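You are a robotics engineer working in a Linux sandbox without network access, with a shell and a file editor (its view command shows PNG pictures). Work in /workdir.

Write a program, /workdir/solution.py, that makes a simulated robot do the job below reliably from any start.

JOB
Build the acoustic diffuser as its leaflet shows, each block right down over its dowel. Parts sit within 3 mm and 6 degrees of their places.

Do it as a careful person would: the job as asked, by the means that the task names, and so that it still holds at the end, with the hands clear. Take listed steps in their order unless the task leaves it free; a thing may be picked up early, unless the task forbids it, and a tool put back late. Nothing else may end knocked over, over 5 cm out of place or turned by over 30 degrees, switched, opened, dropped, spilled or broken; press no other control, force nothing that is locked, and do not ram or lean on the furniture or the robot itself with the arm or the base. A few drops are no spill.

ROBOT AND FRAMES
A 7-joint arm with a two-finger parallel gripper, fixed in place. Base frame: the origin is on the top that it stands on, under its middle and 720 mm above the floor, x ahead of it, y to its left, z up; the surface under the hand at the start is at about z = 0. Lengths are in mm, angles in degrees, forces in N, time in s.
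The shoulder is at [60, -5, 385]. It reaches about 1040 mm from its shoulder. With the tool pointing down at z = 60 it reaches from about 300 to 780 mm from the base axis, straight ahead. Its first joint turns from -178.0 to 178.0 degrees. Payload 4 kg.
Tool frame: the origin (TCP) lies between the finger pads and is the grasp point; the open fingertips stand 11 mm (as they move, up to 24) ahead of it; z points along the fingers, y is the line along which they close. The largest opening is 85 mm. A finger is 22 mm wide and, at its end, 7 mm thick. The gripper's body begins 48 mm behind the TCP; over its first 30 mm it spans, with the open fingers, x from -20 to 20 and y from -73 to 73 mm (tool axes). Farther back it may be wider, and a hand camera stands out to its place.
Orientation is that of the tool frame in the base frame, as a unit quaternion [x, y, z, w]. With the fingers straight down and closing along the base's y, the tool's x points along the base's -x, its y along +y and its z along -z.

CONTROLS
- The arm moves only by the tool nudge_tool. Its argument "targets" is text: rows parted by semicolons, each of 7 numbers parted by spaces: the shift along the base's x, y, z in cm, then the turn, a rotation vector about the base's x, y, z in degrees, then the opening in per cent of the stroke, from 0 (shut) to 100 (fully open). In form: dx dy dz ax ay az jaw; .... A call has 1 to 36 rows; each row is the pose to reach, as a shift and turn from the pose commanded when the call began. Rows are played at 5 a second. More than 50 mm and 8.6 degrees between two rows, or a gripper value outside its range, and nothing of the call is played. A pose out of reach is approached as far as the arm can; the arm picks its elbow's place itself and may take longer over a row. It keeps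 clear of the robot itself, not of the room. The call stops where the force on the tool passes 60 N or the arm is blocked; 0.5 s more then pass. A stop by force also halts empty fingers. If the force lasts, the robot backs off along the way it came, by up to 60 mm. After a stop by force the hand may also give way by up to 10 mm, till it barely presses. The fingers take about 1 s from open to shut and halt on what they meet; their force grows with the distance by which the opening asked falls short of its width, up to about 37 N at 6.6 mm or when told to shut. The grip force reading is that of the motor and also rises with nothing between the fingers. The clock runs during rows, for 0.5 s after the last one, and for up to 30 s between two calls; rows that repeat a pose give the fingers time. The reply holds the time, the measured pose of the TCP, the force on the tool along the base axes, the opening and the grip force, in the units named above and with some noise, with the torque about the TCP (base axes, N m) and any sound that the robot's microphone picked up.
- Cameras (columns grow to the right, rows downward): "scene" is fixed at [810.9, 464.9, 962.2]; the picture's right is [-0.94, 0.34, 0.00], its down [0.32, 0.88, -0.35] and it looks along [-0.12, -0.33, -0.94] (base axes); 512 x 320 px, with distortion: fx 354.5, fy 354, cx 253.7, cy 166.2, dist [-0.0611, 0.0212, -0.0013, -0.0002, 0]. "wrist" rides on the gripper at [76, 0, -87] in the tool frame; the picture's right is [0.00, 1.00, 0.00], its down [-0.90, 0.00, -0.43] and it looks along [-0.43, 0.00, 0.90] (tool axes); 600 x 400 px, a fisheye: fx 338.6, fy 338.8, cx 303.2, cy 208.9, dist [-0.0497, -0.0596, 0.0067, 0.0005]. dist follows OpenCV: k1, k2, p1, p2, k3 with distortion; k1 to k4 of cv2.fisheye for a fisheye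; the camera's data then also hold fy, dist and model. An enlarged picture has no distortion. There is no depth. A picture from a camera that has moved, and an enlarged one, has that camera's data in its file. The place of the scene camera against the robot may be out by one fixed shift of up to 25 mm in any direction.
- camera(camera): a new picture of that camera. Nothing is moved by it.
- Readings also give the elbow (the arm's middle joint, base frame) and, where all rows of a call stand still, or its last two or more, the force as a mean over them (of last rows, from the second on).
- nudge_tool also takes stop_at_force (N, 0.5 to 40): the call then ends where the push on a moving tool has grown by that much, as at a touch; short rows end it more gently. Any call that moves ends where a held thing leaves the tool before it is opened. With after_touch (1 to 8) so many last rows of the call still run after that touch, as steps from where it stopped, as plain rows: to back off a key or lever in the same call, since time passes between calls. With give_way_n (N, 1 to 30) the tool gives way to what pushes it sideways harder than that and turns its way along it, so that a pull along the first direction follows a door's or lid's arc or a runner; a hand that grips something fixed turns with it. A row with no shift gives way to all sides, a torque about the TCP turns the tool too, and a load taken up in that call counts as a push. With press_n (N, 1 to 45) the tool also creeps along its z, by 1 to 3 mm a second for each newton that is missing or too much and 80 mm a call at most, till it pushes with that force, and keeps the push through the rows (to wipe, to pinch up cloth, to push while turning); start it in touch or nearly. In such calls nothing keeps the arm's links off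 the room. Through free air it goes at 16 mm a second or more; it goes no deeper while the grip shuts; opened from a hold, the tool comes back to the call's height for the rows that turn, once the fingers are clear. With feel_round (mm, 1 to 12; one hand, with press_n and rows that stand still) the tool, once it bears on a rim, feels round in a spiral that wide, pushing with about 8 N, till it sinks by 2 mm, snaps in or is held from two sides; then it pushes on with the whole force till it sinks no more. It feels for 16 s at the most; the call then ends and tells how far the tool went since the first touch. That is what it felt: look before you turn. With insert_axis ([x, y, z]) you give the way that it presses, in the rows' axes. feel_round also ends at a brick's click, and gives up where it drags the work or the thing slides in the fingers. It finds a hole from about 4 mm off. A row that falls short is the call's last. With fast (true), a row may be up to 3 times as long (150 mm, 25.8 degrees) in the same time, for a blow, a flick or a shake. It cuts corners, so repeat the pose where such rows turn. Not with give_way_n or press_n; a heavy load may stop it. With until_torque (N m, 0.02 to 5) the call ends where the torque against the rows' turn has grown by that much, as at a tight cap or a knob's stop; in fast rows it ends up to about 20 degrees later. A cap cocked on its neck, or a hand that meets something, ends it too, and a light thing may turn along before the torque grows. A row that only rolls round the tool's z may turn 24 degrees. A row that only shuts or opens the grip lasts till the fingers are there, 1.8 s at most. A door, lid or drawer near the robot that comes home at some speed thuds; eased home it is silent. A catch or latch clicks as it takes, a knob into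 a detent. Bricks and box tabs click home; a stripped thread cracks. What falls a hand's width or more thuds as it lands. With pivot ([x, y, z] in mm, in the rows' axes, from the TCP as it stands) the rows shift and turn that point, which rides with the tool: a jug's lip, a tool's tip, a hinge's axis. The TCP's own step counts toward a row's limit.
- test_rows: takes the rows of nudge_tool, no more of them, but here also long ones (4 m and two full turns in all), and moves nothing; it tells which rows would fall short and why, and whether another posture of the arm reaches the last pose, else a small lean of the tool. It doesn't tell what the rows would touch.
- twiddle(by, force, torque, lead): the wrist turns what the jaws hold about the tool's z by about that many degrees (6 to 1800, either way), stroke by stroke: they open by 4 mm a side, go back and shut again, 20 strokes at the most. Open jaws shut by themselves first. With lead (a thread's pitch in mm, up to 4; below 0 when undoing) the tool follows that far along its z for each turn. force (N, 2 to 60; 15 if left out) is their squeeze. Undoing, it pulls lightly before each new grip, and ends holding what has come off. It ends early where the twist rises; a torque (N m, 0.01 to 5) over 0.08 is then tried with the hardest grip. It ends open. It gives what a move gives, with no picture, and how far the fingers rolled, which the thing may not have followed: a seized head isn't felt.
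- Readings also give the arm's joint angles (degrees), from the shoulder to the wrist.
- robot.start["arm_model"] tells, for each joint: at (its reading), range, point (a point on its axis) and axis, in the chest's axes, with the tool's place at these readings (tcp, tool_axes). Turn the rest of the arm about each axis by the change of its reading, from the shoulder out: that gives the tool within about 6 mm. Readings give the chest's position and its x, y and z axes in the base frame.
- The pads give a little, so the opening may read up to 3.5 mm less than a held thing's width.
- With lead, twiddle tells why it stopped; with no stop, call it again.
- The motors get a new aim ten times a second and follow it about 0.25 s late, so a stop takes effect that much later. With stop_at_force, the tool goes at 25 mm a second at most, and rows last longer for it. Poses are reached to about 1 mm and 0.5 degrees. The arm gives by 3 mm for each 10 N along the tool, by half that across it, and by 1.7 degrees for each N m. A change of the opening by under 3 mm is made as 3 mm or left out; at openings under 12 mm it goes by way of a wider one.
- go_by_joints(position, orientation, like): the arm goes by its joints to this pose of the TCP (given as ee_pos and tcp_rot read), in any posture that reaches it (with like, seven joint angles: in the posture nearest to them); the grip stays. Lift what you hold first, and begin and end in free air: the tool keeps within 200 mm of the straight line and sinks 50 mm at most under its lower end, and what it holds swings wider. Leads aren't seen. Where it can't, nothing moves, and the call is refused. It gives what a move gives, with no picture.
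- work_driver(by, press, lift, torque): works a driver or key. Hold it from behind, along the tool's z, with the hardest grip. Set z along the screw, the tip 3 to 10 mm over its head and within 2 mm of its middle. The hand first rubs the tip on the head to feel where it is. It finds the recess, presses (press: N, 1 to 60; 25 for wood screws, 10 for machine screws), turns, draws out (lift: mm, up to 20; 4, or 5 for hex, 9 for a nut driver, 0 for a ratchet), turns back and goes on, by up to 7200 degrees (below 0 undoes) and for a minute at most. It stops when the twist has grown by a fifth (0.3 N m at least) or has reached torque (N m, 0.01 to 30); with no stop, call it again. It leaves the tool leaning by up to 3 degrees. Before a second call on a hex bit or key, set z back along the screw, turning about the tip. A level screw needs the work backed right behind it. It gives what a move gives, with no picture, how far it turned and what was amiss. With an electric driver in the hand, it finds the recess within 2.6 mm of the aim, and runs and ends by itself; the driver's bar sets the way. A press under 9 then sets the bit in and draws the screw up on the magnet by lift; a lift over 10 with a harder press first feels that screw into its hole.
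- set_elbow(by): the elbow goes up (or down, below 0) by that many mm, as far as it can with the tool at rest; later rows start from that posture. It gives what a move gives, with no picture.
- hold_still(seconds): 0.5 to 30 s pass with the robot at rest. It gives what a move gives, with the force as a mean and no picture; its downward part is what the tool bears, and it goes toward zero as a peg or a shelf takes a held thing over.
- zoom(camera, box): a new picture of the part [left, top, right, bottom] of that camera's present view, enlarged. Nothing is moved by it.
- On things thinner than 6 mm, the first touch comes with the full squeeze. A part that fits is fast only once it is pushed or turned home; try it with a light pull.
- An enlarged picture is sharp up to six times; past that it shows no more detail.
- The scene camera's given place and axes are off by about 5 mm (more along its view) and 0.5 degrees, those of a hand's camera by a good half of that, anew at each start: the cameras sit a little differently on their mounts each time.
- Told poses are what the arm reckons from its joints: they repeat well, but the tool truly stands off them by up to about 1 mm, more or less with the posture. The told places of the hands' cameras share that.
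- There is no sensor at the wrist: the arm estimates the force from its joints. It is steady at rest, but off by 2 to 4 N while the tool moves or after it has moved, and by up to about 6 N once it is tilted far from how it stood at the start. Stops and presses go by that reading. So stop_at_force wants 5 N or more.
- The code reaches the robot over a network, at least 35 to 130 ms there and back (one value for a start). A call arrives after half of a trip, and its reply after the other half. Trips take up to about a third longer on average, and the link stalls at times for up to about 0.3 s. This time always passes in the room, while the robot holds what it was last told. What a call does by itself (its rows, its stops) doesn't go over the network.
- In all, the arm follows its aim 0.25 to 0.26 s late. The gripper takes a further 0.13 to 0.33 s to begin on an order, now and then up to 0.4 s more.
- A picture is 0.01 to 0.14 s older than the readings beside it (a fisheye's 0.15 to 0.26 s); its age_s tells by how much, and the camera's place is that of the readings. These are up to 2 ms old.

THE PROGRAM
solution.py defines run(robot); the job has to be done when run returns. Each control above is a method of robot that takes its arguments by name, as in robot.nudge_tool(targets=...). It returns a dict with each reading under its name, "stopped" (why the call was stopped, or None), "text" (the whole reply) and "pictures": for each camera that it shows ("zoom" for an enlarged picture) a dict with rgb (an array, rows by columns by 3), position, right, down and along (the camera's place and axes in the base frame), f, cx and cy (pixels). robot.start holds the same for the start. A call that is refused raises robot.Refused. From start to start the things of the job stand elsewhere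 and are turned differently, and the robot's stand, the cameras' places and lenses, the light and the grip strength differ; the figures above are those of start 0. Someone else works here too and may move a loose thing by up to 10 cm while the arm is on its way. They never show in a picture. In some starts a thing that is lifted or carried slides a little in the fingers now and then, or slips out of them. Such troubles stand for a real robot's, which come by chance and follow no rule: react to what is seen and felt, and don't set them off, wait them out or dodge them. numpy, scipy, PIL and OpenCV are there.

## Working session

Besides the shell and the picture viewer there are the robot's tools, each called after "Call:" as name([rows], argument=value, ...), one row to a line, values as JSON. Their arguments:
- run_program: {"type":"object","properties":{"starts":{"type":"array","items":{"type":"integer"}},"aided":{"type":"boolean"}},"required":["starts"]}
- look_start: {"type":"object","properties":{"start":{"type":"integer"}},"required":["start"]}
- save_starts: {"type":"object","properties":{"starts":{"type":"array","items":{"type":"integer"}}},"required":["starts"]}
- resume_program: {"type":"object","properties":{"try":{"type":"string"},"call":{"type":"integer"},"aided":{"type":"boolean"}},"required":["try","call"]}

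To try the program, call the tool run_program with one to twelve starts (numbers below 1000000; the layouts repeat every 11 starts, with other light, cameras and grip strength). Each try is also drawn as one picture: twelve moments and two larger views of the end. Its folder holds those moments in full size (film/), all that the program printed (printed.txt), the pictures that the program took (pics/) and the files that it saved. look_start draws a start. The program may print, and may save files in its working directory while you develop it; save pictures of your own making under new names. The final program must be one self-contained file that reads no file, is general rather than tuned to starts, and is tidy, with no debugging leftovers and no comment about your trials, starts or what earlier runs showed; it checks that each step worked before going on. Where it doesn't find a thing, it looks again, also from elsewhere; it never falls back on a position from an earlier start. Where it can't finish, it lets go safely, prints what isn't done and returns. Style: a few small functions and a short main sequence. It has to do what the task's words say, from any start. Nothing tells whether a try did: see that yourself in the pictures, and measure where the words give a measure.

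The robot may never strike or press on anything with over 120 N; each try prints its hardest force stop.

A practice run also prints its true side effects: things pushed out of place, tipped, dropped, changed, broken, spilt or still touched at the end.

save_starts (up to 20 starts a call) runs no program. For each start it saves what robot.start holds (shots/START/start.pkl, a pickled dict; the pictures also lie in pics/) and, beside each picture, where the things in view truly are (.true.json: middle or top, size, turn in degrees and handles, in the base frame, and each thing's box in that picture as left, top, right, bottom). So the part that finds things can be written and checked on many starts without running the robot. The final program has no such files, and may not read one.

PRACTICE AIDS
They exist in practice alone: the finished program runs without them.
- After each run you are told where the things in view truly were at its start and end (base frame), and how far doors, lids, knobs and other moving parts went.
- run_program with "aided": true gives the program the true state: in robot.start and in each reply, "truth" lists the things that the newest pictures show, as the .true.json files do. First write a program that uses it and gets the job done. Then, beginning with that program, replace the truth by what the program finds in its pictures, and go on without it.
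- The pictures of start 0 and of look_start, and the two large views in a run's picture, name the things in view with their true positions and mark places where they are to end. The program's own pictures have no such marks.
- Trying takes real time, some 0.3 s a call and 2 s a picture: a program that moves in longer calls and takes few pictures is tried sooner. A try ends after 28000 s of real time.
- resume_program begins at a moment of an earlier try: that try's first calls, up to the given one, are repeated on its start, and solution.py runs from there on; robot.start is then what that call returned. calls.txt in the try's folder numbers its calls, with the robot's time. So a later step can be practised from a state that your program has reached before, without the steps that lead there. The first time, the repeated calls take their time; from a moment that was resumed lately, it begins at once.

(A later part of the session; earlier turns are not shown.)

```bash
cd /workdir && cat src/c_arm.py src/d_bench.py
```

```text
# ---------------------------------------------------------------- the arm

def tool_pose(position, heading, lean):
    """The fingers point down, leaning towards the heading, which is also the camera's side."""
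    return pose(position) @ spin(heading) @ pose(turn=(0, -lean, 0)) @ pose(turn=(180, 0, 0))


def stance(tool):
    """A tool pose's heading and lean."""
    heading = bearing(tool[:3, 1]) + 90
    return heading, np.degrees(np.arctan2(tool[:3, 2] @ towards(heading), -tool[2, 2]))


def backed(tool, by):
    """The tool, drawn back as steeply upward as the fingers allow."""
    return pose(by * unit(UP - tool[2, 1] * tool[:3, 1])) @ tool


def azimuth(position):
    return bearing(position[:2] - SHOULDER[:2])


def roll(tool):
    """The heading as seen from the shoulder; the last joint stands at about this angle."""
    return wrap(stance(tool)[0] - azimuth(tool[:3, 3]))


def wrist_and_elbow(tool):
    wrist = tool[:3, 3] - HAND * tool[:3, 2]
    line, length = unit(wrist - SHOULDER), np.linalg.norm(wrist - SHOULDER)
    along = min((UPPER_ARM ** 2 - FOREARM ** 2 + length ** 2) / (2 * length), UPPER_ARM)
    return wrist, SHOULDER + along * line + np.sqrt(UPPER_ARM ** 2 - along ** 2) * unit(UP - line[2] * line)


def reach_margin(tool):
    """About how many mm the pose lies within the arm's easy reach."""
    wrist, elbow = wrist_and_elbow(tool)
    stretch = np.linalg.norm(wrist - SHOULDER)
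    bend = np.degrees(np.arccos(unit(wrist - elbow) @ tool[:3, 2]))
    return min(722 - stretch, stretch - 280, 4 * (112 - bend))


def within_reach(tool):
    """The pose, drawn towards the middle of the arm's range as far as is needed."""
    outward = towards(azimuth(tool[:3, 3]))
    sign = np.sign(480 - (wrist_and_elbow(tool)[0] - SHOULDER) @ outward)
    for _ in range(80):
        if reach_margin(tool) > 0:
            break
        tool = pose(5 * sign * outward) @ tool
    return tool


def forearm_box(tool):
    wrist, elbow = wrist_and_elbow(tool)
    way = unit(elbow - wrist)
    side = unit(np.cross(way, UP + 1e-3))
    return pose(wrist, np.column_stack([side, np.cross(way, side), way])) @ box((-50, -50, 0), (50, 50, FOREARM))[None]


def arm_boxes(tool, opening):
    return np.concatenate([tool @ finger_boxes(opening), tool @ WRIST_BOXES, forearm_box(tool)])


def straight(start, end, step):
    """Poses along a straight line, at most one step and one row's turn apart."""
    shift, turn = end[:3, 3] - start[:3, 3], turn_of(end @ np.linalg.inv(start))
    count = int(max(np.linalg.norm(shift) / step, np.linalg.norm(turn) / 8)) + 1
    return [pose(start[:3, 3] + t * shift, pose(turn=t * turn)[:3, :3] @ start[:3, :3])
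            for t in np.arange(1, count + 1) / count]


def swing(start, end, last_joint):
    """Poses on an arc round the base, along which the last joint unwinds and the arm stays within reach."""
    a, b = (np.array([azimuth(tool[:3, 3]), roll(tool), stance(tool)[1],
                      np.linalg.norm(tool[:2, 3] - SHOULDER[:2]), tool[2, 3]]) for tool in (start, end))
    a[1] = last_joint + wrap(a[1] - last_joint)
    around, rolled, leant, out, up = b - a
    count = int(max(np.hypot(around + rolled, leant) / 7, np.linalg.norm([14 * around, out, up]) / 35)) + 1
    return [within_reach(tool_pose(SHOULDER * (1, 1, 0) + out * towards(around) + up * UP, around + rolled, leant))
            for around, rolled, leant, out, up in np.linspace(a, b, count + 1)[1:]]


class Arm:
    """The robot's controls, in terms of poses in the base frame."""

    def __init__(self, robot):
        self.robot, self.lens = robot, robot.start["pictures"]["wrist"]
        self.jaw, self.aim, self.mount = robot.start["opening"], None, np.eye(4)
        self.take(robot.start)
        self.camera = np.linalg.inv(self.pose) @ Picture(self.lens).told

    def take(self, reply):
        """Note a reply's readings. The aim is kept within the play that the arm leaves around it."""
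        self.pose = pose(reply["ee_pos"], Rotation.from_quat(reply["tcp_rot"]).as_matrix())
        self.opening, self.force, self.stopped = reply["opening"], np.array(reply["force"]), reply["stopped"]
        _, _, upper_arm, _, forearm, wrist, self.last_joint = reply["joint angles"]
        self.twisted = abs(upper_arm) > 90 or abs(forearm) > 90 or wrist < -10
        aim = self.pose if self.aim is None else self.aim
        turn = pose(turn=turn_of(aim @ np.linalg.inv(self.pose)).clip(-0.35, 0.35))
        self.aim = pose(self.pose[:3, 3] + (aim - self.pose)[:3, 3].clip(-0.8, 0.8), (turn @ self.pose)[:3, :3])

    def follow(self, poses, **options):
        """Play the poses as rows; tells whether the last one was reached without a stop."""
        for first in range(0, len(poses), 36):
            batch = poses[first:first + 36]
            rows = [[*(row - self.aim)[:3, 3] / 10, *turn_of(row @ np.linalg.inv(self.aim)), min(self.jaw / 0.85, 100)]
                    for row in batch]
            text = "; ".join(" ".join(f"{value:.4f}" for value in row) for row in rows)
            try:
                reply = self.robot.nudge_tool(targets=text, **options)
            except self.robot.Refused as refusal:
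                raise Trouble("a move was refused") from refusal
            self.aim = batch[-1]
            self.take(reply)
            miss = np.linalg.inv(batch[-1]) @ self.pose
            if self.stopped or np.linalg.norm(miss[:3, 3]) > 8 or np.linalg.norm(turn_of(miss)) > 4:
                return False
        return True

    def glide(self, *targets, step=40.0, **options):
        """Go through the targets on straight lines and come to rest."""
        legs = [straight(start, end, step) for start, end in zip([self.aim, *targets], targets)]
        return self.follow([*itertools.chain(*legs), targets[-1]], **options)

    def untwist(self):
        """Rise high above everything and there take up the plain posture, elbow up and wrist unrolled."""
        self.glide(within_reach(raised(self.aim, 450 - self.aim[2, 3])))
        around = azimuth(self.aim[:3, 3])
        goal = tool_pose(SHOULDER * (1, 1, 0) + 480 * towards(around) + 450 * UP, around, 15)
        with contextlib.suppress(self.robot.Refused):
            self.take(self.robot.go_by_joints(position=goal[:3, 3].tolist(), like=[around, 30, 0, 70, 0, 70, 0],
                                              orientation=Rotation.from_matrix(goal[:3, :3]).as_quat().tolist()))

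    def grip(self, opening):
        self.jaw = opening
        self.follow([self.aim])

    def look(self, points=None):
        """An enlarged picture from the hand camera that takes in the points, or else all that it can."""
        wide = lattice((-9, 9), (-9, 9), [1])
        local = unit(wide if points is None else apply(np.linalg.inv(self.pose @ self.camera), points))
        pixels = (self.lens["cx"], self.lens["cy"]) + self.lens["f"] * np.arccos(local[:, 2:]) * unit(local[:, :2])
        rows, columns = self.lens["rgb"].shape[:2]
        limits = np.array([(columns - rows) / 2, 0]), np.array([(columns + rows) / 2, rows])
        low, high = (pixels.min(0) - 8).clip(limits[0], limits[1] - 100), pixels.max(0) + 8
        high = high.clip(low + 100, limits[1])
        data = self.robot.zoom(camera="wrist", box=[int(v) for v in (*low, *high)])["pictures"]["zoom"]
        return Picture(data, self.mount, grown(self.pose @ finger_boxes(self.opening), 1.5))


# ---------------------------------------------------------------- what stands where

class Bench:
    """What is known of the things on the table, kept up to date from the hand camera's pictures."""

    def __init__(self, board):
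        self.board, self.board_found = board, True
        self.leaflet = self.held = self.mishap = None
        self.placed, self.loose, self.homes, self.shunned, self.searched = {}, [], [], [], []
        self.votes = np.zeros((len(CELLS), len(HEIGHTS)))

    def besides(self, *things):
        known = (self.board if self.board_found else None, self.leaflet, self.held, *self.loose)
        return [thing for thing in known if thing and thing not in things]

    def obstacles(self, *things):
        return np.concatenate([boxes_of(self.besides(self.held, *things)), TABLE])

    def plan(self):
        """The kind of block for each cell, or None while the leaflet's plan is in doubt."""
        second, first = np.sort(self.votes)[:, -2:].T
        kinds = [list(HEIGHTS)[index] for index in self.votes.argmax(1)]
        sure = (first > 2 * second + 0.5).all() and all(kinds.count(kind) == 3 for kind in HEIGHTS)
        return dict(zip(CELLS, kinds)) if sure else None

    def seat(self, cell):
        return self.board.pose @ pose(cell_centre(cell))

    def every(self, kind):
        """All known things of a kind, be they loose, held or in their places."""
        return ([thing for thing in self.besides() if thing.kind == kind]
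                + [Thing(kind, self.seat(cell)) for cell in self.placed if self.placed[cell] == kind])

    def lacks(self, kind):
        return len(self.every(kind)) < 3

    def complete(self):
        return self.board_found and self.leaflet and self.plan() and not any(map(self.lacks, HEIGHTS))

    def free_cells(self, kind):
        return [cell for cell, wanted in self.plan().items() if wanted == kind and cell not in self.placed]

    def on_board(self):
        """The loose blocks that lie on the board."""
        above = self.board.pose @ box((-80, -66, 0), (80, 70, 300))[None]
        return [block for block in self.loose if gap(block.boxes, above) < 0]

    def admit(self, block):
        """Count a loose block as placed if it sits right down in a free cell of its kind; tells whether it does."""
        for cell in self.free_cells(block.kind):
            error = np.linalg.inv(self.seat(cell)) @ block.pose
            if np.abs(error[:3, 3]).max() < 2.8 and error[2, 2] > 0.998 and abs(wrap(bearing(error[:, 0]), 90)) < 4:
                self.loose.remove(block)
                self.placed[cell] = block.kind
                self.board.attach(block.kind, cell_centre(cell))
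                return True
        return False

    def lose(self, block):
        """Forget a block that may now lie any way near where it was."""
        self.loose = [other for other in self.loose if other is not block]
        self.mishap = block.middle

    def track_board(self, picture):
        """Follow the board; tells whether this picture gives its pose."""
        others = self.besides(self.board)
        trial = self.board.at(self.board.pose)
        match, seen = settle(trial, picture, others, 4, 2, 1.0)
        if match > 0.6 and seen > 0.2:
            place = trial.pose
        elif self.board_found and seen <= 0.2:
            return False
        else:
            place = find_board(self.board, picture, others, self.board.middle)
        self.board_found = place is not None
        if self.board_found:
            self.board.pose = place
        return self.board_found

    def track_leaflet(self, picture):
        others = self.besides(self.leaflet)
        if self.leaflet:
            match, seen = settle(self.leaflet.at(self.leaflet.pose), picture, others, 4, 2, 2.0)
            if match < 0.5 and seen > 0.3:
                self.leaflet = None
        self.leaflet = self.leaflet or find_leaflet(picture, others)
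        if self.leaflet and not self.plan():
            self.votes += plan_votes(self.leaflet, picture, others)

    def check_ends(self, block, picture):
        """Turn the block's pose over if the pictures show its hole at the other end."""
        block.faith = min(block.faith, 1) + hole_evidence(block, picture, self.besides(block))
        if block.faith < 0:
            block.pose, block.faith = block.pose @ pose(HEIGHTS[block.kind] * UP, (180, 0, 0)), -block.faith

    def track_blocks(self, picture):
        """Follow the loose blocks and forget those that are gone; gives the ones that do not look as they should."""
        doubted = []
        for block in list(self.loose):
            others = self.besides(block)
            for reach, angle, needed in ((5, 6, 0.6), (21, 45, 0.7)):
                trial = block.at(block.pose)
                merit = block_merit(trial, picture, others, reach, angle)
                if merit is None:
                    break
                if merit > needed:
                    block.pose = trial.pose
                    self.check_ends(block, picture)
                    break
            else:
                doubted.append(block)
                if colour_match(block, picture, others) < 0.45:
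                    self.loose.remove(block)
        return doubted

    def find_standing(self, picture, kind):
        for spot in guess_blocks(picture, kind, self.board.middle):
            block, others = Thing(kind, pose(spot)), self.besides()
            if self.lacks(kind) and gap(block.boxes, boxes_of(others)) > -15:
                merit = block_merit(block, picture, others, 12, 45)
                if merit is not None and merit > 0.7 and gap(block.boxes, boxes_of(others)) > -4:
                    self.loose.append(block)
                    self.homes.append(block.pose[:3, 3] * (1, 1, 0))

    def suspects(self, pictures, kind, centre, reach):
        """Where a lost block may lie; the likeliest places that were searched least come first."""
        known, lookalike = self.every(kind) + self.every("leaflet"), self.every("board") if kind == "short" else []
        faces = guess_fallen(pictures, kind, boxes_of(known), boxes_of(lookalike), centre, reach)[:6]
        return sorted(faces, key=lambda face: sum(np.linalg.norm((face - old)[:2]) < 25 for old in self.searched))[:2]

    def find_fallen(self, pictures, kind, centre):
        """Add the block, lying any way, that close pictures from several sides show near the centre."""
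        for face in self.suspects(pictures, kind, centre, 40):
            merit, block = fit_fallen(kind, face, pictures, self.besides())
            if merit > 0.7 and gap(block.boxes, self.obstacles()) > -4:
                block.pose = settled(block.pose) if block.standing else block.pose
                self.loose.append(block)
                for picture in pictures:
                    self.check_ends(block, picture)
                return self.plan() and self.admit(block)

    def observe(self, picture):
        """Bring everything up to date; gives the loose blocks that are in doubt."""
        self.track_leaflet(picture)
        self.track_board(picture)
        doubted = self.track_blocks(picture)
        for kind in filter(self.lacks, HEIGHTS):
            if self.mishap is None:
                self.find_standing(picture, kind)
        return doubted

    def free_spots(self, block, shy_of):
        """The roomiest places, handy for the arm, among and between those where blocks have stood."""
        obstacles = np.concatenate([boxes_of(self.besides(block)), grown(boxes_of(shy_of), 70)])
        column = box((-20, -20, 0), (20, 20, 100))
        spots, chosen = [(a + b) / 2 for a, b in itertools.combinations_with_replacement(self.homes, 2)], []
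        room = [gap(pose(spot) @ column[None], obstacles, 60) for spot in spots]
        for index in np.argsort(0.15 * np.abs(np.linalg.norm(spots, axis=1) - 550) - room):
            if room[index] > 15 and all(np.linalg.norm(spots[index] - other) > 50 for other in chosen):
                chosen.append(spots[index])
        return chosen[:5]
```

```bash
cd /workdir && cat src/e_plan.py src/f_skills.py src/g_main.py
```

```text
# ---------------------------------------------------------------- planning

def pinch(place, lean, width=SIDE, short_by=0.0):
    """The tool's pose that closes along a place's y, with the fingertips just past its origin."""
    deeper = max(0, 7.5 - 11 * abs(np.sin(np.radians(lean)))) - short_by
    return place @ tool_pose((0, 0, 0), 0, lean) @ pose((0, 0, deeper - fingertip(width)))


def grasp(kind, lean, inset=12.0, short_by=0.0):
    """A grasp across a block, near the end that it comes from, as the tool's pose in the block's frame."""
    return pinch(pose((HEIGHTS[kind] - inset if abs(lean) <= 90 else inset) * UP), lean, SIDE, short_by)


def fitting_grasps(kind):
    """Grasps by the head, with which a block can be set between its neighbours; each comes after its worth."""
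    return [(0, grasp(kind, lean)) for lean in LEANS]


def rough_grasps(kind):
    """Grasps from all sides, deep or shallow, across the block or from end to end; each comes after its worth."""
    height, grasps = HEIGHTS[kind], []
    for lean, short_by in itertools.product(range(-180, 180, 15), (0, 10)):
        grasps.append((-0.7 * short_by, grasp(kind, lean, 12, short_by)))
        if 45 <= abs(lean) <= 135 and height > SIDE:
            grasps.append((2 - 0.7 * short_by, grasp(kind, lean, height / 2, short_by)))
        if 0 <= lean < 90 and height < WIDE_OPEN:
            grasps += [(-height / 5 - 0.7 * short_by, pinch(pose(height / 2 * UP, (turn, 0, 0)), lean, height, short_by))
                       for turn in (-90, 90)]
    return grasps


def width_of(block, grip):
    return HEIGHTS[block.kind] if abs(grip[2, 1]) > 0.7 else SIDE


def opening_for(block, grip):
    return min(width_of(block, grip) + 10, WIDE_OPEN)


def wrist_allows(tool):
    lean = stance(tool)[1]
    return -50 < lean < 65 and abs(tool[2, 1]) < 0.75 and abs(roll(tool)) + 0.6 * max(lean - 15, 0) < 150


def comfort(bench, block, place, grip):
    """How well the arm can come down to the block at this place; minus infinity if not, or through unknown space."""
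    tool = place @ grip
    if not wrist_allows(tool):
        return -np.inf
    column, slant = [backed(tool, by) for by in (0, 20, 45, 80, 130)], np.degrees(np.arccos(-tool[2, 2].clip(-1, 1)))
    astray = np.linalg.norm((wrist_and_elbow(tool)[0] - [bench.board.middle, *bench.homes])[:, :2], axis=1).min()
    if (slant > 37 and astray > 170) or min(reach_margin(column[0]), reach_margin(column[-1])) < 0:
        return -np.inf
    hand = np.concatenate([finger_boxes(opening_for(block, grip)), WRIST_BOXES])
    room = gap(np.concatenate([*(stage @ hand for stage in column), forearm_box(tool)]), bench.obstacles(block))
    failures = sum(apart(tool, bad) < 20 and np.abs(tool - bad)[:3, :3].max() < 0.3 for bad in bench.shunned)
    return -np.inf if room < 1.5 else -40 / room - 0.1 * slant - 0.01 * abs(roll(tool)) - 20 * failures


def best_turn(bench, block, place, grip):
    """Of a block's four like poses at a place, the one that is easiest on the arm, after that ease."""
    turned = [place @ spin(angle) for angle in range(0, 360, 90)]
    return max(((comfort(bench, block, twin, grip), twin) for twin in turned), key=lambda entry: entry[0])


def best_goal(bench, block, goals, grip):
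    """Of goals that come after their worth, the best one for this grasp: its merit, index and pose."""
    best = (-np.inf, None, None)
    for index, (worth, goal) in sorted(enumerate(goals), key=lambda entry: -entry[1][0]):
        if worth > best[0]:
            ease, place = best_turn(bench, block, goal, grip)
            best = max(best, (worth + ease, index, place), key=lambda entry: entry[0])
    return best


def best_move(bench, blocks, grasps, goals):
    """The block, turned to suit, the grasp and the goal's index that make the best move, or None."""
    moves = []
    for block, (worth, grip) in itertools.product(blocks, grasps):
        ease, place = best_turn(bench, block, block.pose, grip)
        if np.isfinite(ease):
            merit, index, _ = best_goal(bench, block, goals, grip)
            moves.append((worth + ease + merit, block, place, grip, index))
    merit, block, place, grip, index = max(moves, key=lambda entry: entry[0], default=(-np.inf, *[None] * 4))
    if not np.isfinite(merit):
        return None
    block.pose = place
    return block, grip, index


def resting_poses(block, spots, tilt):
    """The block's poses on the table, at each spot and turned every way, with its axis so far from upright."""
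    for spot, turn in itertools.product(spots, range(0, 360 if tilt % 180 else 90, 30)):
        place = pose(spot, (0, 0, azimuth(spot) + turn)) @ pose(turn=(0, tilt, 0)) @ pose(-block.solids[0, :3, 3])
        yield raised(place, -corners(place @ block.solids)[:, 2].min())


def rests(bench, block, shy_of):
    """Poses to leave the block in, each after its worth: the fewer and easier the moves on to upright, the better.

    A squat block may be left leaning on an edge, from which it settles upright.
    """
    spots, others, found = bench.free_spots(block, shy_of), boxes_of(bench.besides(block)), []
    for tilt in (0, 30, 90, 180) if HEIGHTS[block.kind] < SIDE else (0, 90, 180):
        grips = [grasp(block.kind, lean) for lean in (range(-165, 180, 15) if tilt > 45 else (0, 15))]
        exits = [(best_goal(bench, block, found, grip)[0] - 40 if tilt > 45 else -tilt / 2, grip) for grip in grips]
        for place in resting_poses(block, spots, tilt):
            if gap(place @ block.solids, others) > 12:
                onward = [merit + best_turn(bench, block, settled(place), grip)[0] for merit, grip in exits if merit > -np.inf]
                found.append((max([*onward, -60 - tilt]), place))
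    return found


def vantages(centre, last_joint):
    """Poses that look down on a place with the hand turned three ways, then from all round it."""
    side = 1 if last_joint > 0 else -1
    spots = [(centre, turn * side) for turn in (100, 0, -100)]
    spots += [(centre + reach * towards(azimuth(centre) + side * around), side * turn)
              for reach, shift in ((170, 0), (300, 45))
              for around, turn in ((-90 + shift, -45), (180 + shift, 0), (90 + shift, 45), (shift, 0))]
    return [within_reach(tool_pose(spot * (1, 1, 0) + LOOKOUT * UP, azimuth(spot) + turn, 28)) for spot, turn in spots]


def close_vantages(target, camera, obstacles):
    """Three poses, as far apart as may be, from which the hand camera has a free, slanting view of the target."""
    views = []
    for turn, (slant, lean) in itertools.product(range(-120, 121, 30), ((42, 48), (30, 36), (15, 28), (-15, 3), (-30, -12))):
        heading = azimuth(target) + turn
        eye = target * (1, 1, 0) + 420 * UP - 390 * np.tan(np.radians(slant)) * towards(heading)
        tool = tool_pose(eye, heading, lean) @ pose(-camera[:3, 3])
        bent = (unit(np.subtract(*wrist_and_elbow(tool))) - tool[:3, 2]) @ towards(azimuth(target)) > 0.15
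        if bent and wrist_allows(tool) and reach_margin(tool) > 10 and gap(arm_boxes(tool, WIDE_OPEN), obstacles) > 20:
            views.append((eye, tool, 1 - 0.8 * hidden(target, eye, obstacles)[0]))

    def spread(three):
        eyes, _, clear = zip(*three)
        return np.linalg.norm(np.cross(eyes[1] - eyes[0], eyes[2] - eyes[0])) * np.prod(clear)

    return [tool for _, tool, _ in max(itertools.combinations(views, 3), key=spread, default=views)]


def route(arm, goal, load, obstacles):
    """Up, round the base and down to the goal, at the lowest height that clears everything."""
    def solids(tool):
        return np.concatenate([arm_boxes(tool, arm.opening), tool @ load])

    for height in range(int(CARRY), 400, 40):
        start, end = (within_reach(raised(tool, max(0, height - corners(solids(tool))[:, 2].min())))
                      for tool in (arm.aim, goal))
        arc = swing(start, end, arm.last_joint)
        if all(gap(solids(tool), obstacles) > 15 for tool in arc):
            return [start, *arc, goal]
    raise Trouble("no free way for the arm")


# ---------------------------------------------------------------- working

def sight_board(arm, centre):
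    """Look down on a place from three sides; gives the wide pictures and the close sightings of the board."""
    pictures, sightings, board, last_joint = [], [], Thing("board", pose()), arm.last_joint
    for index in range(3):
        arm.glide(*swing(arm.aim, vantages(centre, last_joint)[index], arm.last_joint))
        pictures.append(arm.look())
        place = find_board(board, pictures[-1], [], centre)
        if place is not None:
            board, centre = board.at(place), place[:3, 3]
            picture = arm.look(corners(grown(board.boxes, 15)))
            if min(refine(board, [picture], [], FREE)[0] for _ in range(2)) > 0.7:
                sightings.append((picture, board))
    return pictures, sightings


def first_look(robot, arm):
    """Find the board, true up the hand camera on it, and note what else those pictures show."""
    scene = Picture(robot.zoom(camera="scene", box=[0, 0, *robot.start["pictures"]["scene"]["rgb"].shape[1::-1]])
                    ["pictures"]["zoom"])
    centres = [guess_board(scene, (500, 0), 650)[1][:3, 3]] + [600 * towards(angle) for angle in (0, 35, -35, 70, -70)]
    arm.grip(WIDE_OPEN)
    arm.glide(raised(arm.aim, max(0, LOOKOUT - arm.aim[2, 3])))
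    for _ in range(8):
        pictures, sightings = sight_board(arm, centres[0])
        if len(sightings) == 3:
            mount, misfit = fit_mount(sightings)
            if misfit < 3:
                break
        centres = [sightings[-1][1].middle, *centres[1:]] if sightings else centres[1:] + centres[:1]
    else:
        raise Trouble("the board was not found")
    arm.mount, board = mount, sightings[-1][1]
    bench = Bench(board.at(settled(board.pose)))
    for picture in pictures:
        picture.pose = picture.told @ mount
        bench.track_leaflet(picture)
    for picture in pictures:
        bench.observe(picture)
    return bench


class Builder:
    """The arm's skills, each of which checks its own outcome."""

    def __init__(self, arm, bench):
        self.arm, self.bench, self.grip = arm, bench, None

    def carried(self):
        """The held block, at the pose where the hand now has it."""
        self.bench.held.pose = self.arm.pose @ np.linalg.inv(self.grip)
        return self.bench.held

    def move(self, *targets, **options):
        """Glide through the targets; tells whether that ended without a stop. Notes a block that slips out."""
        arrived = self.arm.glide(*targets, **options)
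        if self.bench.held and self.arm.opening < width_of(self.bench.held, self.grip) - 6:
            self.bench.lose(self.release())
            raise Trouble("the block slipped out of the fingers")
        return arrived

    def feel(self, target):
        """Go slowly, and only as far as a touch; tells whether the way was free."""
        return self.move(target, step=2.0, stop_at_force=9)

    def approach(self, goal):
        """Go over everything else to the goal, with a fresh posture if need be; tells whether the arm got there."""
        arm, held, obstacles = self.arm, self.bench.held, self.bench.obstacles()
        load = np.linalg.inv(self.grip) @ held.solids if held else np.empty((0, 4, 4))
        if (held or not arm.twisted) and self.move(*route(arm, goal, load, obstacles)):
            return True
        if not arm.twisted:
            return False
        self.move(route(arm, arm.aim, load, obstacles)[0])
        arm.untwist()
        return self.move(*route(arm, goal, load, obstacles))

    def travel(self, goal):
        if not self.approach(goal):
            self.bench.shunned.append(goal)
            raise Trouble("the arm was stopped on its way")

    def look(self, points=None):
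        if self.bench.held:
            self.carried()
        return self.arm.look(points)

    def view(self, vantage, points=None):
        """A picture from the vantage, or from as near it as the arm gets."""
        if not self.bench.held and self.arm.jaw < WIDE_OPEN:
            self.move(within_reach(raised(self.arm.aim, max(0, 200 - self.arm.aim[2, 3]))))
            self.arm.jaw = WIDE_OPEN
        self.approach(vantage)
        return self.look(points)

    def seek(self, kind, pictures, centre):
        """Take a close look at whatever in the pictures might be a fallen block of this kind."""
        bench = self.bench
        for face in bench.suspects(pictures, kind, centre, 400):
            vantage_points = close_vantages(face, self.arm.camera, bench.obstacles())
            if bench.lacks(kind) and len(vantage_points) > 1:
                around = corners(pose(face) @ box((-85, -85, -50), (85, 85, 20)))
                bench.find_fallen([self.view(vantage, around) for vantage in vantage_points], kind, face)
            bench.searched.append(face)

    def survey(self):
        """Look from one place after another until everything is accounted for."""
        bench, pictures = self.bench, []
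        centre = bench.board.middle if bench.mishap is None else bench.mishap
        for vantage in vantages(centre, self.arm.last_joint):
            if bench.complete():
                bench.searched = []
                break
            pictures.append(self.view(vantage))
            bench.observe(pictures[-1])
            if len(pictures) % 4 == 3 and (len(pictures) > 3 or bench.mishap is not None):
                for kind in filter(bench.lacks, HEIGHTS):
                    self.seek(kind, pictures, centre)
        bench.mishap = None
        if not (bench.board_found and bench.leaflet and bench.plan()):
            raise Trouble("the board or the leaflet's plan was not found")

    def close_in(self, block, grip):
        """Bring the open fingers round a block, checking from close by that all still stands as planned."""
        bench, known, planned = self.bench, len(self.bench.besides()), block.pose
        self.travel(backed(planned @ grip, 110))
        self.arm.jaw = opening_for(block, grip)
        for height in (45, 28):
            doubted = bench.observe(self.look(block.middle + lattice((-110, 110), (-110, 110), [0])))
            if (len(bench.besides()) < known or block not in bench.loose or np.abs(block.pose - planned).max() > 12
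                    or comfort(bench, block, block.pose, grip) == -np.inf):
                raise Trouble("things no longer stand as planned")
            self.move(backed(block.pose @ grip, height))
        return block not in doubted and self.feel(block.pose @ grip)

    def pick(self, block, grip):
        """Take a block and measure how it sits in the fingers."""
        arm, bench = self.arm, self.bench
        if self.close_in(block, grip):
            arm.grip(0)
            bench.loose.remove(block)
            bench.held, self.grip = block, grip
            if abs(arm.opening - width_of(block, grip)) < 3.5 and self.measure_hold():
                return
            self.release()
        bench.shunned.append(arm.aim)
        bench.lose(block)
        self.move(backed(arm.aim, 60))
        raise Trouble("the grasp missed")

    def measure_hold(self, picture=None):
        """Find how the block sits in the fingers, also after it has slid; tells whether that is clear."""
        block = self.carried()
        picture = picture or self.look(corners(grown(block.boxes, 20)))
        clear = fit_held(block, self.arm.pose, picture, self.bench.besides(block)) > 0.6
        if clear:
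            self.grip = np.linalg.inv(block.pose) @ self.arm.pose
        return clear

    def release(self):
        """Open the fingers and draw them clear; gives the block that they held."""
        block, self.bench.held = self.carried(), None
        self.arm.grip(min(max(opening_for(block, self.grip), self.arm.opening + 8), WIDE_OPEN))
        self.move(backed(self.arm.aim, 45))
        return block

    def align(self, place):
        """Bring the held block to a pose, making up for the arm's coarse steps."""
        self.move(place @ self.grip)
        for _ in range(3):
            error = (place - self.carried().pose)[:3, 3] * (1, 1, 0)
            if np.abs(error).max() < 0.5:
                break
            self.move(pose(error) @ self.arm.aim)

    def sight(self, local):
        """Measure the held block and the board in one picture; tells whether the board is about where it was."""
        board, height = self.bench.board, HEIGHTS[self.bench.held.kind]
        picture, expected = self.look(corners(grown(board.boxes, 5))), board.pose @ local
        if not self.measure_hold(picture) or apply(self.grip, fingertip(SIDE) * UP)[0, 2] > height - 5:
            raise Trouble("the block has slid too far in the fingers")
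        return self.bench.track_board(picture) and np.abs(board.pose @ local - expected).max() < 12

    def hover(self, cell):
        """Carry the held block over its cell, wherever the board is now; gives its goal in the board's frame."""
        bench = self.bench
        for _ in range(4):
            ease, goal = best_turn(bench, bench.held, bench.seat(cell), self.grip)
            if ease == -np.inf:
                raise Trouble("the cell cannot be reached with this grasp")
            local = np.linalg.inv(bench.board.pose) @ goal
            self.travel(raised(goal, HEIGHTS[bench.held.kind] + 25) @ self.grip)
            if self.sight(local):
                return local
            self.survey()
        raise Trouble("the board cannot be measured")

    def insert(self, cell):
        """Bring the held block right down over the cell's dowel; tells whether it got there."""
        bench, local = self.bench, self.hover(cell)
        over_dowel = DOWEL_TOP - FLOOR + 5
        height = max([over_dowel] + [HEIGHTS[kind] + 5 for near, kind in bench.placed.items()
                                     if np.abs(np.subtract(near, cell)).max() == 1])
        self.move(bench.board.pose @ raised(local, height) @ self.grip)
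        misses = 0
        while height > 2.5 and misses < 8 and self.sight(local):
            dither = 0.7 * np.sqrt(max(misses - 1, 0)) * towards(137 * misses)
            self.align(bench.board.pose @ local @ pose(dither + height * UP))
            free = self.feel(raised(self.arm.aim, (over_dowel if height > over_dowel + 5 else -4) - height))
            height = self.carried().pose[2, 3] - bench.seat(cell)[2, 3]
            if height > 2.5 and not free:
                misses, height = misses + 1, height + 4
                self.move(raised(self.arm.pose, 4))
        return height <= 2.5

    def fit(self, cell):
        """Set the held block in its cell, let go of it, and see that it sits there."""
        bench = self.bench
        if not self.insert(cell):
            raise Trouble("the block does not go over its dowel")
        block = self.release()
        bench.loose.append(block)
        if block in bench.observe(self.look(corners(grown(bench.board.boxes, 5)))) or not bench.admit(block):
            bench.lose(block)
            raise Trouble("the block does not sit in its cell")

    def set_down(self, shy_of=()):
        """Leave the held block on a free spot of the table, as near upright as the grasp allows."""
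        bench, block = self.bench, self.bench.held
        goal = best_goal(bench, block, rests(bench, block, shy_of), self.grip)[2]
        if goal is None:
            raise Trouble("there is no free spot for the block")
        self.travel(raised(goal, 110) @ self.grip)
        clear = self.measure_hold()
        bench.observe(self.look())
        if comfort(bench, block, goal, self.grip) == -np.inf or gap(goal @ block.solids, boxes_of(bench.besides(block))) < 6:
            raise Trouble("the spot is no longer free")
        self.move(raised(goal, 20) @ self.grip)
        self.feel(raised(self.arm.aim, -30))
        self.release()
        block.pose = settled(goal)
        bench.loose.append(block)
        if not clear:
            bench.lose(block)

    def make_way(self, blocks, wanted):
        """Bring one of the blocks into a handier pose or, if none can be grasped, clear the wanted things' surroundings."""
        bench = self.bench
        distances = {block: gap(block.boxes, boxes_of(wanted), 90) for block in bench.loose if block not in blocks}
        for block in blocks + sorted((block for block in distances if distances[block] < 90), key=distances.get):
            shy_of = [] if block in blocks else wanted
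            move = best_move(bench, [block], rough_grasps(block.kind), rests(bench, block, shy_of))
            if move:
                self.pick(*move[:2])
                return self.set_down(shy_of)
        raise Trouble("no block can be grasped")

    def advance(self, kind):
        """Take the next step towards setting one more block of this kind."""
        bench = self.bench
        self.survey()
        if bench.held:
            return self.set_down()
        blocks = bench.on_board() or [block for block in bench.loose if block.kind == kind]
        if not blocks:
            raise Trouble(f"no {kind} block is to be seen")
        cells, grasps = bench.free_cells(kind), fitting_grasps(kind)
        seats = [(0, bench.seat(cell)) for cell in cells]
        move = best_move(bench, [block for block in blocks if block.kind == kind], grasps, seats)
        if move:
            self.pick(*move[:2])
            self.fit(cells[move[2]])
        elif bench.on_board() or any(best_goal(bench, blocks[0], seats, grip)[0] > -np.inf for _, grip in grasps):
            self.make_way(blocks, blocks)
        else:
            self.make_way([], [bench.board])

    def withdraw(self):
        """Leave nothing in the hand and take it well clear; tells whether the work is then seen to stand."""
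        for _ in range(3):
            with contextlib.suppress(Trouble):
                if self.bench.held:
                    self.set_down()
        with contextlib.suppress(Trouble):
            if self.bench.held:
                self.feel(raised(self.arm.aim, -corners(self.carried().boxes)[:, 2].min() - 10))
                self.release()
            return self.bench.track_board(self.view(vantages(self.bench.board.middle, 1)[1]))




# ---------------------------------------------------------------- the job

def build_step(builder, kind):
    """Set the three blocks of one of the leaflet's steps, going on after troubles unless one keeps coming back."""
    outcomes = []
    while list(builder.bench.placed.values()).count(kind) < 3:
        try:
            outcomes.append(builder.advance(kind))
        except Trouble as trouble:
            outcomes.append(str(trouble))
            if outcomes[-5:].count(str(trouble)) == 5:
                raise
        if len(outcomes) > 45:
            raise Trouble("too many attempts came to nothing")


def run(robot):
    arm = Arm(robot)
    try:
        builder = Builder(arm, first_look(robot, arm))
    except Trouble as trouble:
        return print(f"Not done, no block is set: {trouble}.")
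    try:
        for kind in HEIGHTS:
            build_step(builder, kind)
    except Trouble as trouble:
        print(f"Not done, {len(CELLS) - len(builder.bench.placed)} blocks are not set: {trouble}.")
    if not builder.withdraw():
        print("A last look does not confirm that the diffuser stands as it was built.")
```

```bash
cd /workdir && cat dev/log1.py dev/drops.py dev/ev.py dev/sum.sh; sed -n 148,180p src/b_vision.py | head -0; sed -n 60,95p src/b_vision.py
```

```text
# ======== development logging ========
import sys, pickle, time, traceback
np.set_printoptions(precision=2,suppress=True,linewidth=200)
_run=run; STATE={'last':None}; REC=[]; CALLS=[]
def P6(m): return np.r_[m[:3,3],turn_of(m)]
def TILT(m): return np.degrees(np.arccos(np.clip(m[2,2],-1,1)))
def PT(t): return f"{t.kind}({t.middle[0]:.1f},{t.middle[1]:.1f},{t.middle[2]:.1f}/{bearing(t.pose[:,0]):.0f} tilt {TILT(t.pose):.0f})"
def TRUE(t):
    T=[u for u in STATE['spy'].truth or [] if u['name'].startswith(t.kind+' diff')]
    if not T: return 'true?'
    u=min(T,key=lambda u:np.linalg.norm(u['centre']-t.middle)); return f"err {t.middle-u['centre']} truetilt {u.get('tilt')}"
class Spy:
    def __init__(s,r): s.r=r; s.start=r.start; s.Refused=r.Refused; s.n=0; s.t=0; s.truth=None
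    def __getattr__(s,k):
        def f(**kw):
            try: rep=getattr(s.r,k)(**kw)
            except s.r.Refused as e: print('REFUSED',k,e,str(kw)[:300]); raise
            s.n+=1; s.t=rep.get('time',s.t); s.truth=rep.get('truth',s.truth); s.rep=rep
            CALLS.append((s.n,k,{a:b for a,b in rep.items() if a not in('pictures','truth','text')}))
            if rep.get('stopped') and 'as much as was asked' not in rep['stopped']: print(f"    [{s.n} {s.t:.0f}s] STOP {rep['stopped'][:90]} pos {rep['ee_pos']} F {rep['force']} open {rep['opening']} J {rep['joint angles']}")
            for line in rep['text'].split('\n'):
                if 'sound' in line.lower() or 'heard' in line.lower(): print(f"    [{s.n}]",line)
            return rep
        return f
def wrapm(cls,name,before=None,after=None):
    f=getattr(cls,name)
    def g(self,*a,**k):
        c=before(self,*a,**k) if before else None
        try: r=f(self,*a,**k)
        except Trouble as e:
            if not getattr(e,'said',0): print(f"{N()} TROUBLE in {name}: {e}"); e.said=1
            raise
        if after: after(self,c,r,*a,**k)
        return r
    setattr(cls,name,g)
N=lambda: f"[{STATE['spy'].n} {STATE['spy'].t:.0f}s]"
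SAID=set()
def _look(self,c,r,*a,**k):
    b=self.bench
    for t in STATE['spy'].truth or []:
        if 'block' in t['name'] and t.get('tilt',0)>3 and not b.held:
            key=str((t['name'],t['centre'],t['yaw'],t['tilt']))
            if key not in SAID: SAID.add(key); print('    TRUE tilted',t['name'][:6],t['centre'],t['yaw'],t['tilt'])
    REC.append(dict(n=STATE['spy'].n,tool=self.arm.pose.copy(),opening=self.arm.opening,mount=self.arm.mount,grip=self.grip,held=b.held and (b.held.kind,b.held.pose),
        board=b.board.pose,placed=dict(b.placed),loose=[(t.kind,t.pose) for t in b.loose],leaflet=b.leaflet and b.leaflet.pose,truth=STATE['spy'].truth,homes=list(b.homes),mishap=b.mishap,votes=b.votes.copy()))
wrapm(Builder,'look',after=_look)
wrapm(Builder,'pick',before=lambda s,b,g:print(N(),'PICK',PT(b),'lean %.0f roll %.0f'%(stance(b.pose@g)[1],roll(b.pose@g)),'grip',P6(g)[:3],'blean %.0f'%stance(g)[1],TRUE(b)))
wrapm(Builder,'insert',before=lambda s,c:print(N(),'INSERT',c))
wrapm(Builder,'fit',after=lambda s,c,r,cell:print(N(),'PLACED',cell))
wrapm(Bench,'admit',before=lambda s,b:min((P6(np.linalg.inv(s.seat(c))@b.pose) for c in s.free_cells(b.kind)),key=lambda e:np.linalg.norm(e[:3]),default=None),after=lambda s,c,r,b:print('   ',N(),'admit',r,c) if r or abs(c[:3]).max()<20 else 0)
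wrapm(Builder,'set_down',before=lambda s,*a:print(N(),'SET_DOWN'),after=lambda s,c,r,*a:print(N(),'LEFT',PT(s.bench.loose[-1])))
wrapm(Builder,'make_way',before=lambda s,b,w:print(N(),'MAKE_WAY',[PT(t) for t in b]))
wrapm(Arm,'untwist',before=lambda s:print(N(),'UNTWIST',STATE['spy'].rep['joint angles']),after=lambda s,c,r:print('    ->',STATE['spy'].rep['joint angles']))
wrapm(Builder,'advance'); wrapm(Builder,'travel'); wrapm(Builder,'hover'); wrapm(Builder,'move')
wrapm(Builder,'approach',after=lambda s,c,r,g:(r and max(abs(np.array(STATE['spy'].rep['joint angles'])[[2,4]]))<100) or print('   ',N(),'approach',r,'miss',P6(np.linalg.inv(g)@s.arm.pose),'stance',np.array(stance(g)),'roll %.0f'%roll(g),'J',STATE['spy'].rep['joint angles']))
wrapm(Builder,'survey',before=lambda s:None if s.bench.complete() else print(N(),'SURVEY',s.bench.board_found,bool(s.bench.leaflet),bool(s.bench.plan()),[k for k in HEIGHTS if s.bench.lacks(k)],s.bench.mishap))
wrapm(Builder,'measure_hold',before=lambda s,*p:s.grip,after=lambda s,c,r,*p:print('   ',N(),'hold',r,'change',P6(c@np.linalg.inv(s.grip)),'m %.2f'%STATE['held']))
wrapm(Builder,'align',after=lambda s,c,r,pl:print('   ',N(),'align err',P6(np.linalg.inv(pl)@s.carried().pose)))
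wrapm(Builder,'feel',after=lambda s,c,r,by:print('   ',N(),'feel',r,'z %.1f'%(s.carried().pose[2,3] if s.bench.held else s.arm.pose[2,3]),'short %.1f'%np.linalg.norm((by-s.arm.pose)[:3,3]),'F',s.arm.force))
wrapm(Bench,'track_board',before=lambda s,p:s.board.pose,after=lambda s,c,r,p:(s.held or not s.board_found or apart(c,s.board.pose)>3) and print('   ',N(),'board',r,P6(np.linalg.inv(c)@s.board.pose),'m',STATE['last']))
wrapm(Bench,'suspects',after=lambda s,c,r,P,k,ce,reach:print('   ',N(),'suspects',k,reach,np.round(r).tolist()))
def _ends(s,c,r,b,p):
    if hasattr(b,'debug'):
        if b.debug[0]>0.06 or TILT(b.pose)>5 or c[2,2]!=b.pose[2,2]: print('   ',N(),'ends',PT(b),'depth/facing/scale',np.array(b.debug),'faith %.2f'%b.faith,'FLIP' if c[2,2]!=b.pose[2,2] else '',TRUE(b))
        del b.debug
wrapm(Bench,'check_ends',before=lambda s,b,p:b.pose,after=_ends)
def _obs(s,c,r,p):
    gone=[PT(t.at(q)) for t,q in c if t not in s.loose]; new=[PT(t) for t in s.loose if t not in [x for x,_ in c]]
    mv=[PT(t)+' by %.0f'%apart(q,t.pose) for t,q in c if t in s.loose and apart(q,t.pose)>5]
    if gone or new or mv or r: print('   ',N(),'gone',gone,'new',new if len(new)<4 else len(new),'moved',mv,'doubted',[PT(t) for t in r])
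wrapm(Bench,'observe',before=lambda s,p:[(t,t.pose) for t in s.loose],after=_obs)
_refine=refine; _fit_held=fit_held; _fit_fallen=fit_fallen
def refine(*a):
    r=_refine(*a); STATE['last']=np.array(r); return r
def fit_held(*a):
    STATE['held']=_fit_held(*a); return STATE['held']
def fit_fallen(*a):
    m,b=_fit_fallen(*a); print('   ',N(),'fallen m %.2f'%m,PT(b),TRUE(b)); return m,b
def run(robot):
    out=sys.stdout; sys.stdout=open('log.txt','w'); STATE['spy']=Spy(robot); t0=time.process_time()
    try: _run(STATE['spy'])
    except Exception: traceback.print_exc(file=sys.stdout)
    print('END cpu %.0f'%(time.process_time()-t0)); sys.stdout.flush(); pickle.dump(REC,open('rec.pkl','wb')); pickle.dump(CALLS,open('calls.pkl','wb')); sys.stdout=out

# ======== development: self-made drops, to exercise the recovery ========
_hover=Builder.hover; DROP={'rng':None,'count':0}
def hover(self,cell):
    if DROP['rng'] is None: DROP['rng']=np.random.default_rng(int(abs(self.bench.board.pose[0,3])*1000)%100000+SEED)
    rng=DROP['rng']
    if rng.random()<RATE and DROP['count']<MOST:
        DROP['count']+=1; bench,arm=self.bench,self.arm
        goal=best_turn(bench,bench.held,bench.seat(cell),self.grip)[1]
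        path=route(arm,raised(goal,150)@self.grip,np.linalg.inv(self.grip)@bench.held.solids,bench.obstacles())[:-1]
        k=len(path) if rng.random()<OVER else 1+int(rng.random()**2*len(path))
        self.move(*path[:k])
        turn=np.r_[rng.normal(0,TUMBLE,2),0]
        self.move(within_reach(about(arm.aim[:3,3],turn)@arm.aim))
        print(N(),'*** DROP',bench.held.kind,arm.aim[:3,3],turn,k,len(path))
        arm.grip(60); arm.grip(0); self.move(arm.aim)
    return _hover(self,cell)
Builder.hover=hover
import sys; sys.path.insert(0,'/workdir/dev')
from core import *
import core, pio, pickle, glob, time
np.set_printoptions(precision=2,suppress=True,linewidth=170)
def survey_pics(run,mount=np.eye(4)):
    fs=sorted(glob.glob(f'/workdir/runs/{run}/pics/*zoom.png'))
    rec=pickle.load(open(f'/workdir/runs/{run}/rec.pkl','rb'))
    scene=Picture(pio.load(fs[0]))
    out=[]
    for f,r in zip(fs[1:],rec):
        p=Picture(pio.load(f),mount,grown(r['tool']@finger_boxes(r['opening']),1.5)); p.name=r['name']; p.file=f; p.tool=r['tool']
        out.append(p)
    return scene,out
KIND={30:'short',55:'low',80:'medium',105:'tall'}
def true_things(s):
    out=[]
    for t in pio.truth(s):
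        k='board' if 'board' in t['name'] else 'leaflet' if 'leaflet' in t['name'] else KIND[t['size'][2]] if 'block' in t['name'] else None
        if k is None: continue
        th=Thing(k,pose((*t['centre'][:2],0),(0,0,t['yaw'])))
        if not any(o.kind==k and apart(o.pose,th.pose)<4 for o in out): out.append(th)
    if s%11==10: out.append(Thing('leaflet',pose((808,34,0),(0,0,-135))))
    return out
def draw(p,things,scale=1.5,others=True):
    im=cv2.resize(np.uint8(p.rgb[...,::-1]),None,fx=scale,fy=scale,interpolation=cv2.INTER_CUBIC)
    for t in things:
        pts=outline(t,p,[o for o in things if o is not t] if others else [])[0]
        for u in (p.project(pts)+0.5)*scale-0.5:
            cv2.circle(im,(int(u[0]*16),int(u[1]*16)),14,(0,255,0),-1,cv2.LINE_AA,4)
    return im
def calibrated(s,run='010'):
    scene,P=survey_pics(f'{run}_start{s}')
    tb=[t for t in true_things(s) if t.kind=='board'][0]
    sight=[]
    for p in P:
        if p.name=='wide': continue
        b=Thing('board',tb.pose.copy()); settle(b,p,[],10,3,2.0); refine(b,[p],[],FREE); refine(b,[p],[],FREE); sight.append((p,b))
    M,res=fit_mount(sight)
    for p,b in sight: b.pose=p.told@M@np.linalg.inv(p.pose)@b.pose
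    for p in P: p.pose=p.told@M
    return scene,P,sight
def recs(run):
    R=pickle.load(open(f'/workdir/runs/{run}/rec.pkl','rb'))
    fs=sorted(glob.glob(f'/workdir/runs/{run}/pics/*zoom.png'))
    for r,f in zip(R[::-1],fs[::-1]): r['file']=f
    return {r['n']:r for r in R}
def state(r):
    p=Picture(pio.load(r['file']),r['mount'],grown(r['tool']@finger_boxes(r['opening']),1.5))
    b=Bench(Thing('board',r['board'])); b.leaflet=None if r['leaflet'] is None else Thing('leaflet',r['leaflet'])
    b.loose=[Thing(k,q) for k,q in r['loose']]; b.placed=dict(r['placed'])
    for c,k in b.placed.items(): b.board.attach(k,cell_centre(c))
    b.held=r['held'] and Thing(*r['held'])
    return p,b
#!/bin/bash
# brief log
for r in "$@"; do echo "== $r"; grep -v "align err\|board True\|hold True\|feel\|admit True\|INSERT\|suspects\|thud\|held thing left\|^    \[12 \|gone \[\] new \[\] moved \[\]\|PICK.*truetilt 0$\|slipped\|SURVEY\|^    -> \|SET_DOWN\|board False.* m \[[0-9. ]* 0\.[01 ]*[0-9]*\]$\|approach True\|ends.*faith [0-9.]*  err\|MAKE_WAY\|TRUE tilted" runs/$r/log.txt | sed 's/ err \[[^]]*\] truetilt/ tt/; s/ grip \[[^]]*\]//' | cut -c1-${W:-170} | awk '/PLACED/{p++; next} {if(p) print "  ..placed x" p; p=0; print} END{if(p) print "  ..placed x" p}'; done
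        red, yellow, light = log[..., 0] - log[..., 1], log[..., 1] - log[..., 2], log.mean(2)
        grey = (np.abs(red - 0.05) < 0.13) & (np.abs(yellow - 0.08) < 0.16) & (light > np.log(60))
        red, yellow, light = (layer - np.median(layer[grey] if grey.any() else layer) for layer in (red, yellow, light))
        glaring = (self.smooth[..., 0] > 245) & (yellow > 0.15) & (red < 0.3)
        wood = ((red > 0.07) & (yellow > 0.16) & (yellow > 1.45 * red) & (red < 0.4)) | glaring
        warm = (red > 0.12) & ~wood
        orange = warm & (red > 0.3) & (yellow + 0.45 * light > 0.3)
        label = warm & (red > 0.25) & (yellow < 0.45 * red)
        masks = {"short": wood, "low": red < -0.3, "medium": orange, "label": label,
                 "tall": warm & ~orange & ~label & (light < -0.05),
                 "grey": (np.abs(red) < 0.1) & (np.abs(yellow) < 0.17) & (light > -1)}
        masks["block"] = np.any([masks[kind] for kind in HEIGHTS], axis=0)
        return {name: np.float32(mask) for name, mask in masks.items()}


# ---------------------------------------------------------------- fitting

def outline(thing, picture, others):
    """The thing's edge samples that face the camera: points, normals in the picture, weights, and which are seen."""
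    places, ways, face_a, face_b, rounding = np.split(thing.edges, (3, 6, 9, 12), axis=1)
    eye = apply(np.linalg.inv(thing.pose), picture.eye)
    sight = unit(eye - places)
    facing = np.array([(face_a * sight).sum(1), (face_b * sight).sum(1)])
    crease = facing.min(0) > 0
    sideways = unit(np.cross(ways, sight))
    sideways *= np.sign((sideways * (face_a + face_b)).sum(1, keepdims=True))
    bulge = np.where(crease[:, None], unit(face_a + face_b), sideways)
    front = (facing.max(0) > 0.02) & ~hidden(places, eye, grown(thing.solids, -0.5))
    points = apply(thing.pose, (places + rounding * (bulge - face_a - face_b))[front])
    along = unit(picture.project(points + 0.1 * ways[front] @ thing.pose[:3, :3].T) - picture.project(points))
    weights = np.where(crease & (rounding[:, 0] > 0), 0.4, 1.0)[front]
    seen = picture.shows(points, grown(boxes_of(others), -0.3))
    return points[seen], along[seen][:, ::-1] * (1, -1), weights[seen], seen


def nearest_edges(picture, pixels, normals, reach):
```

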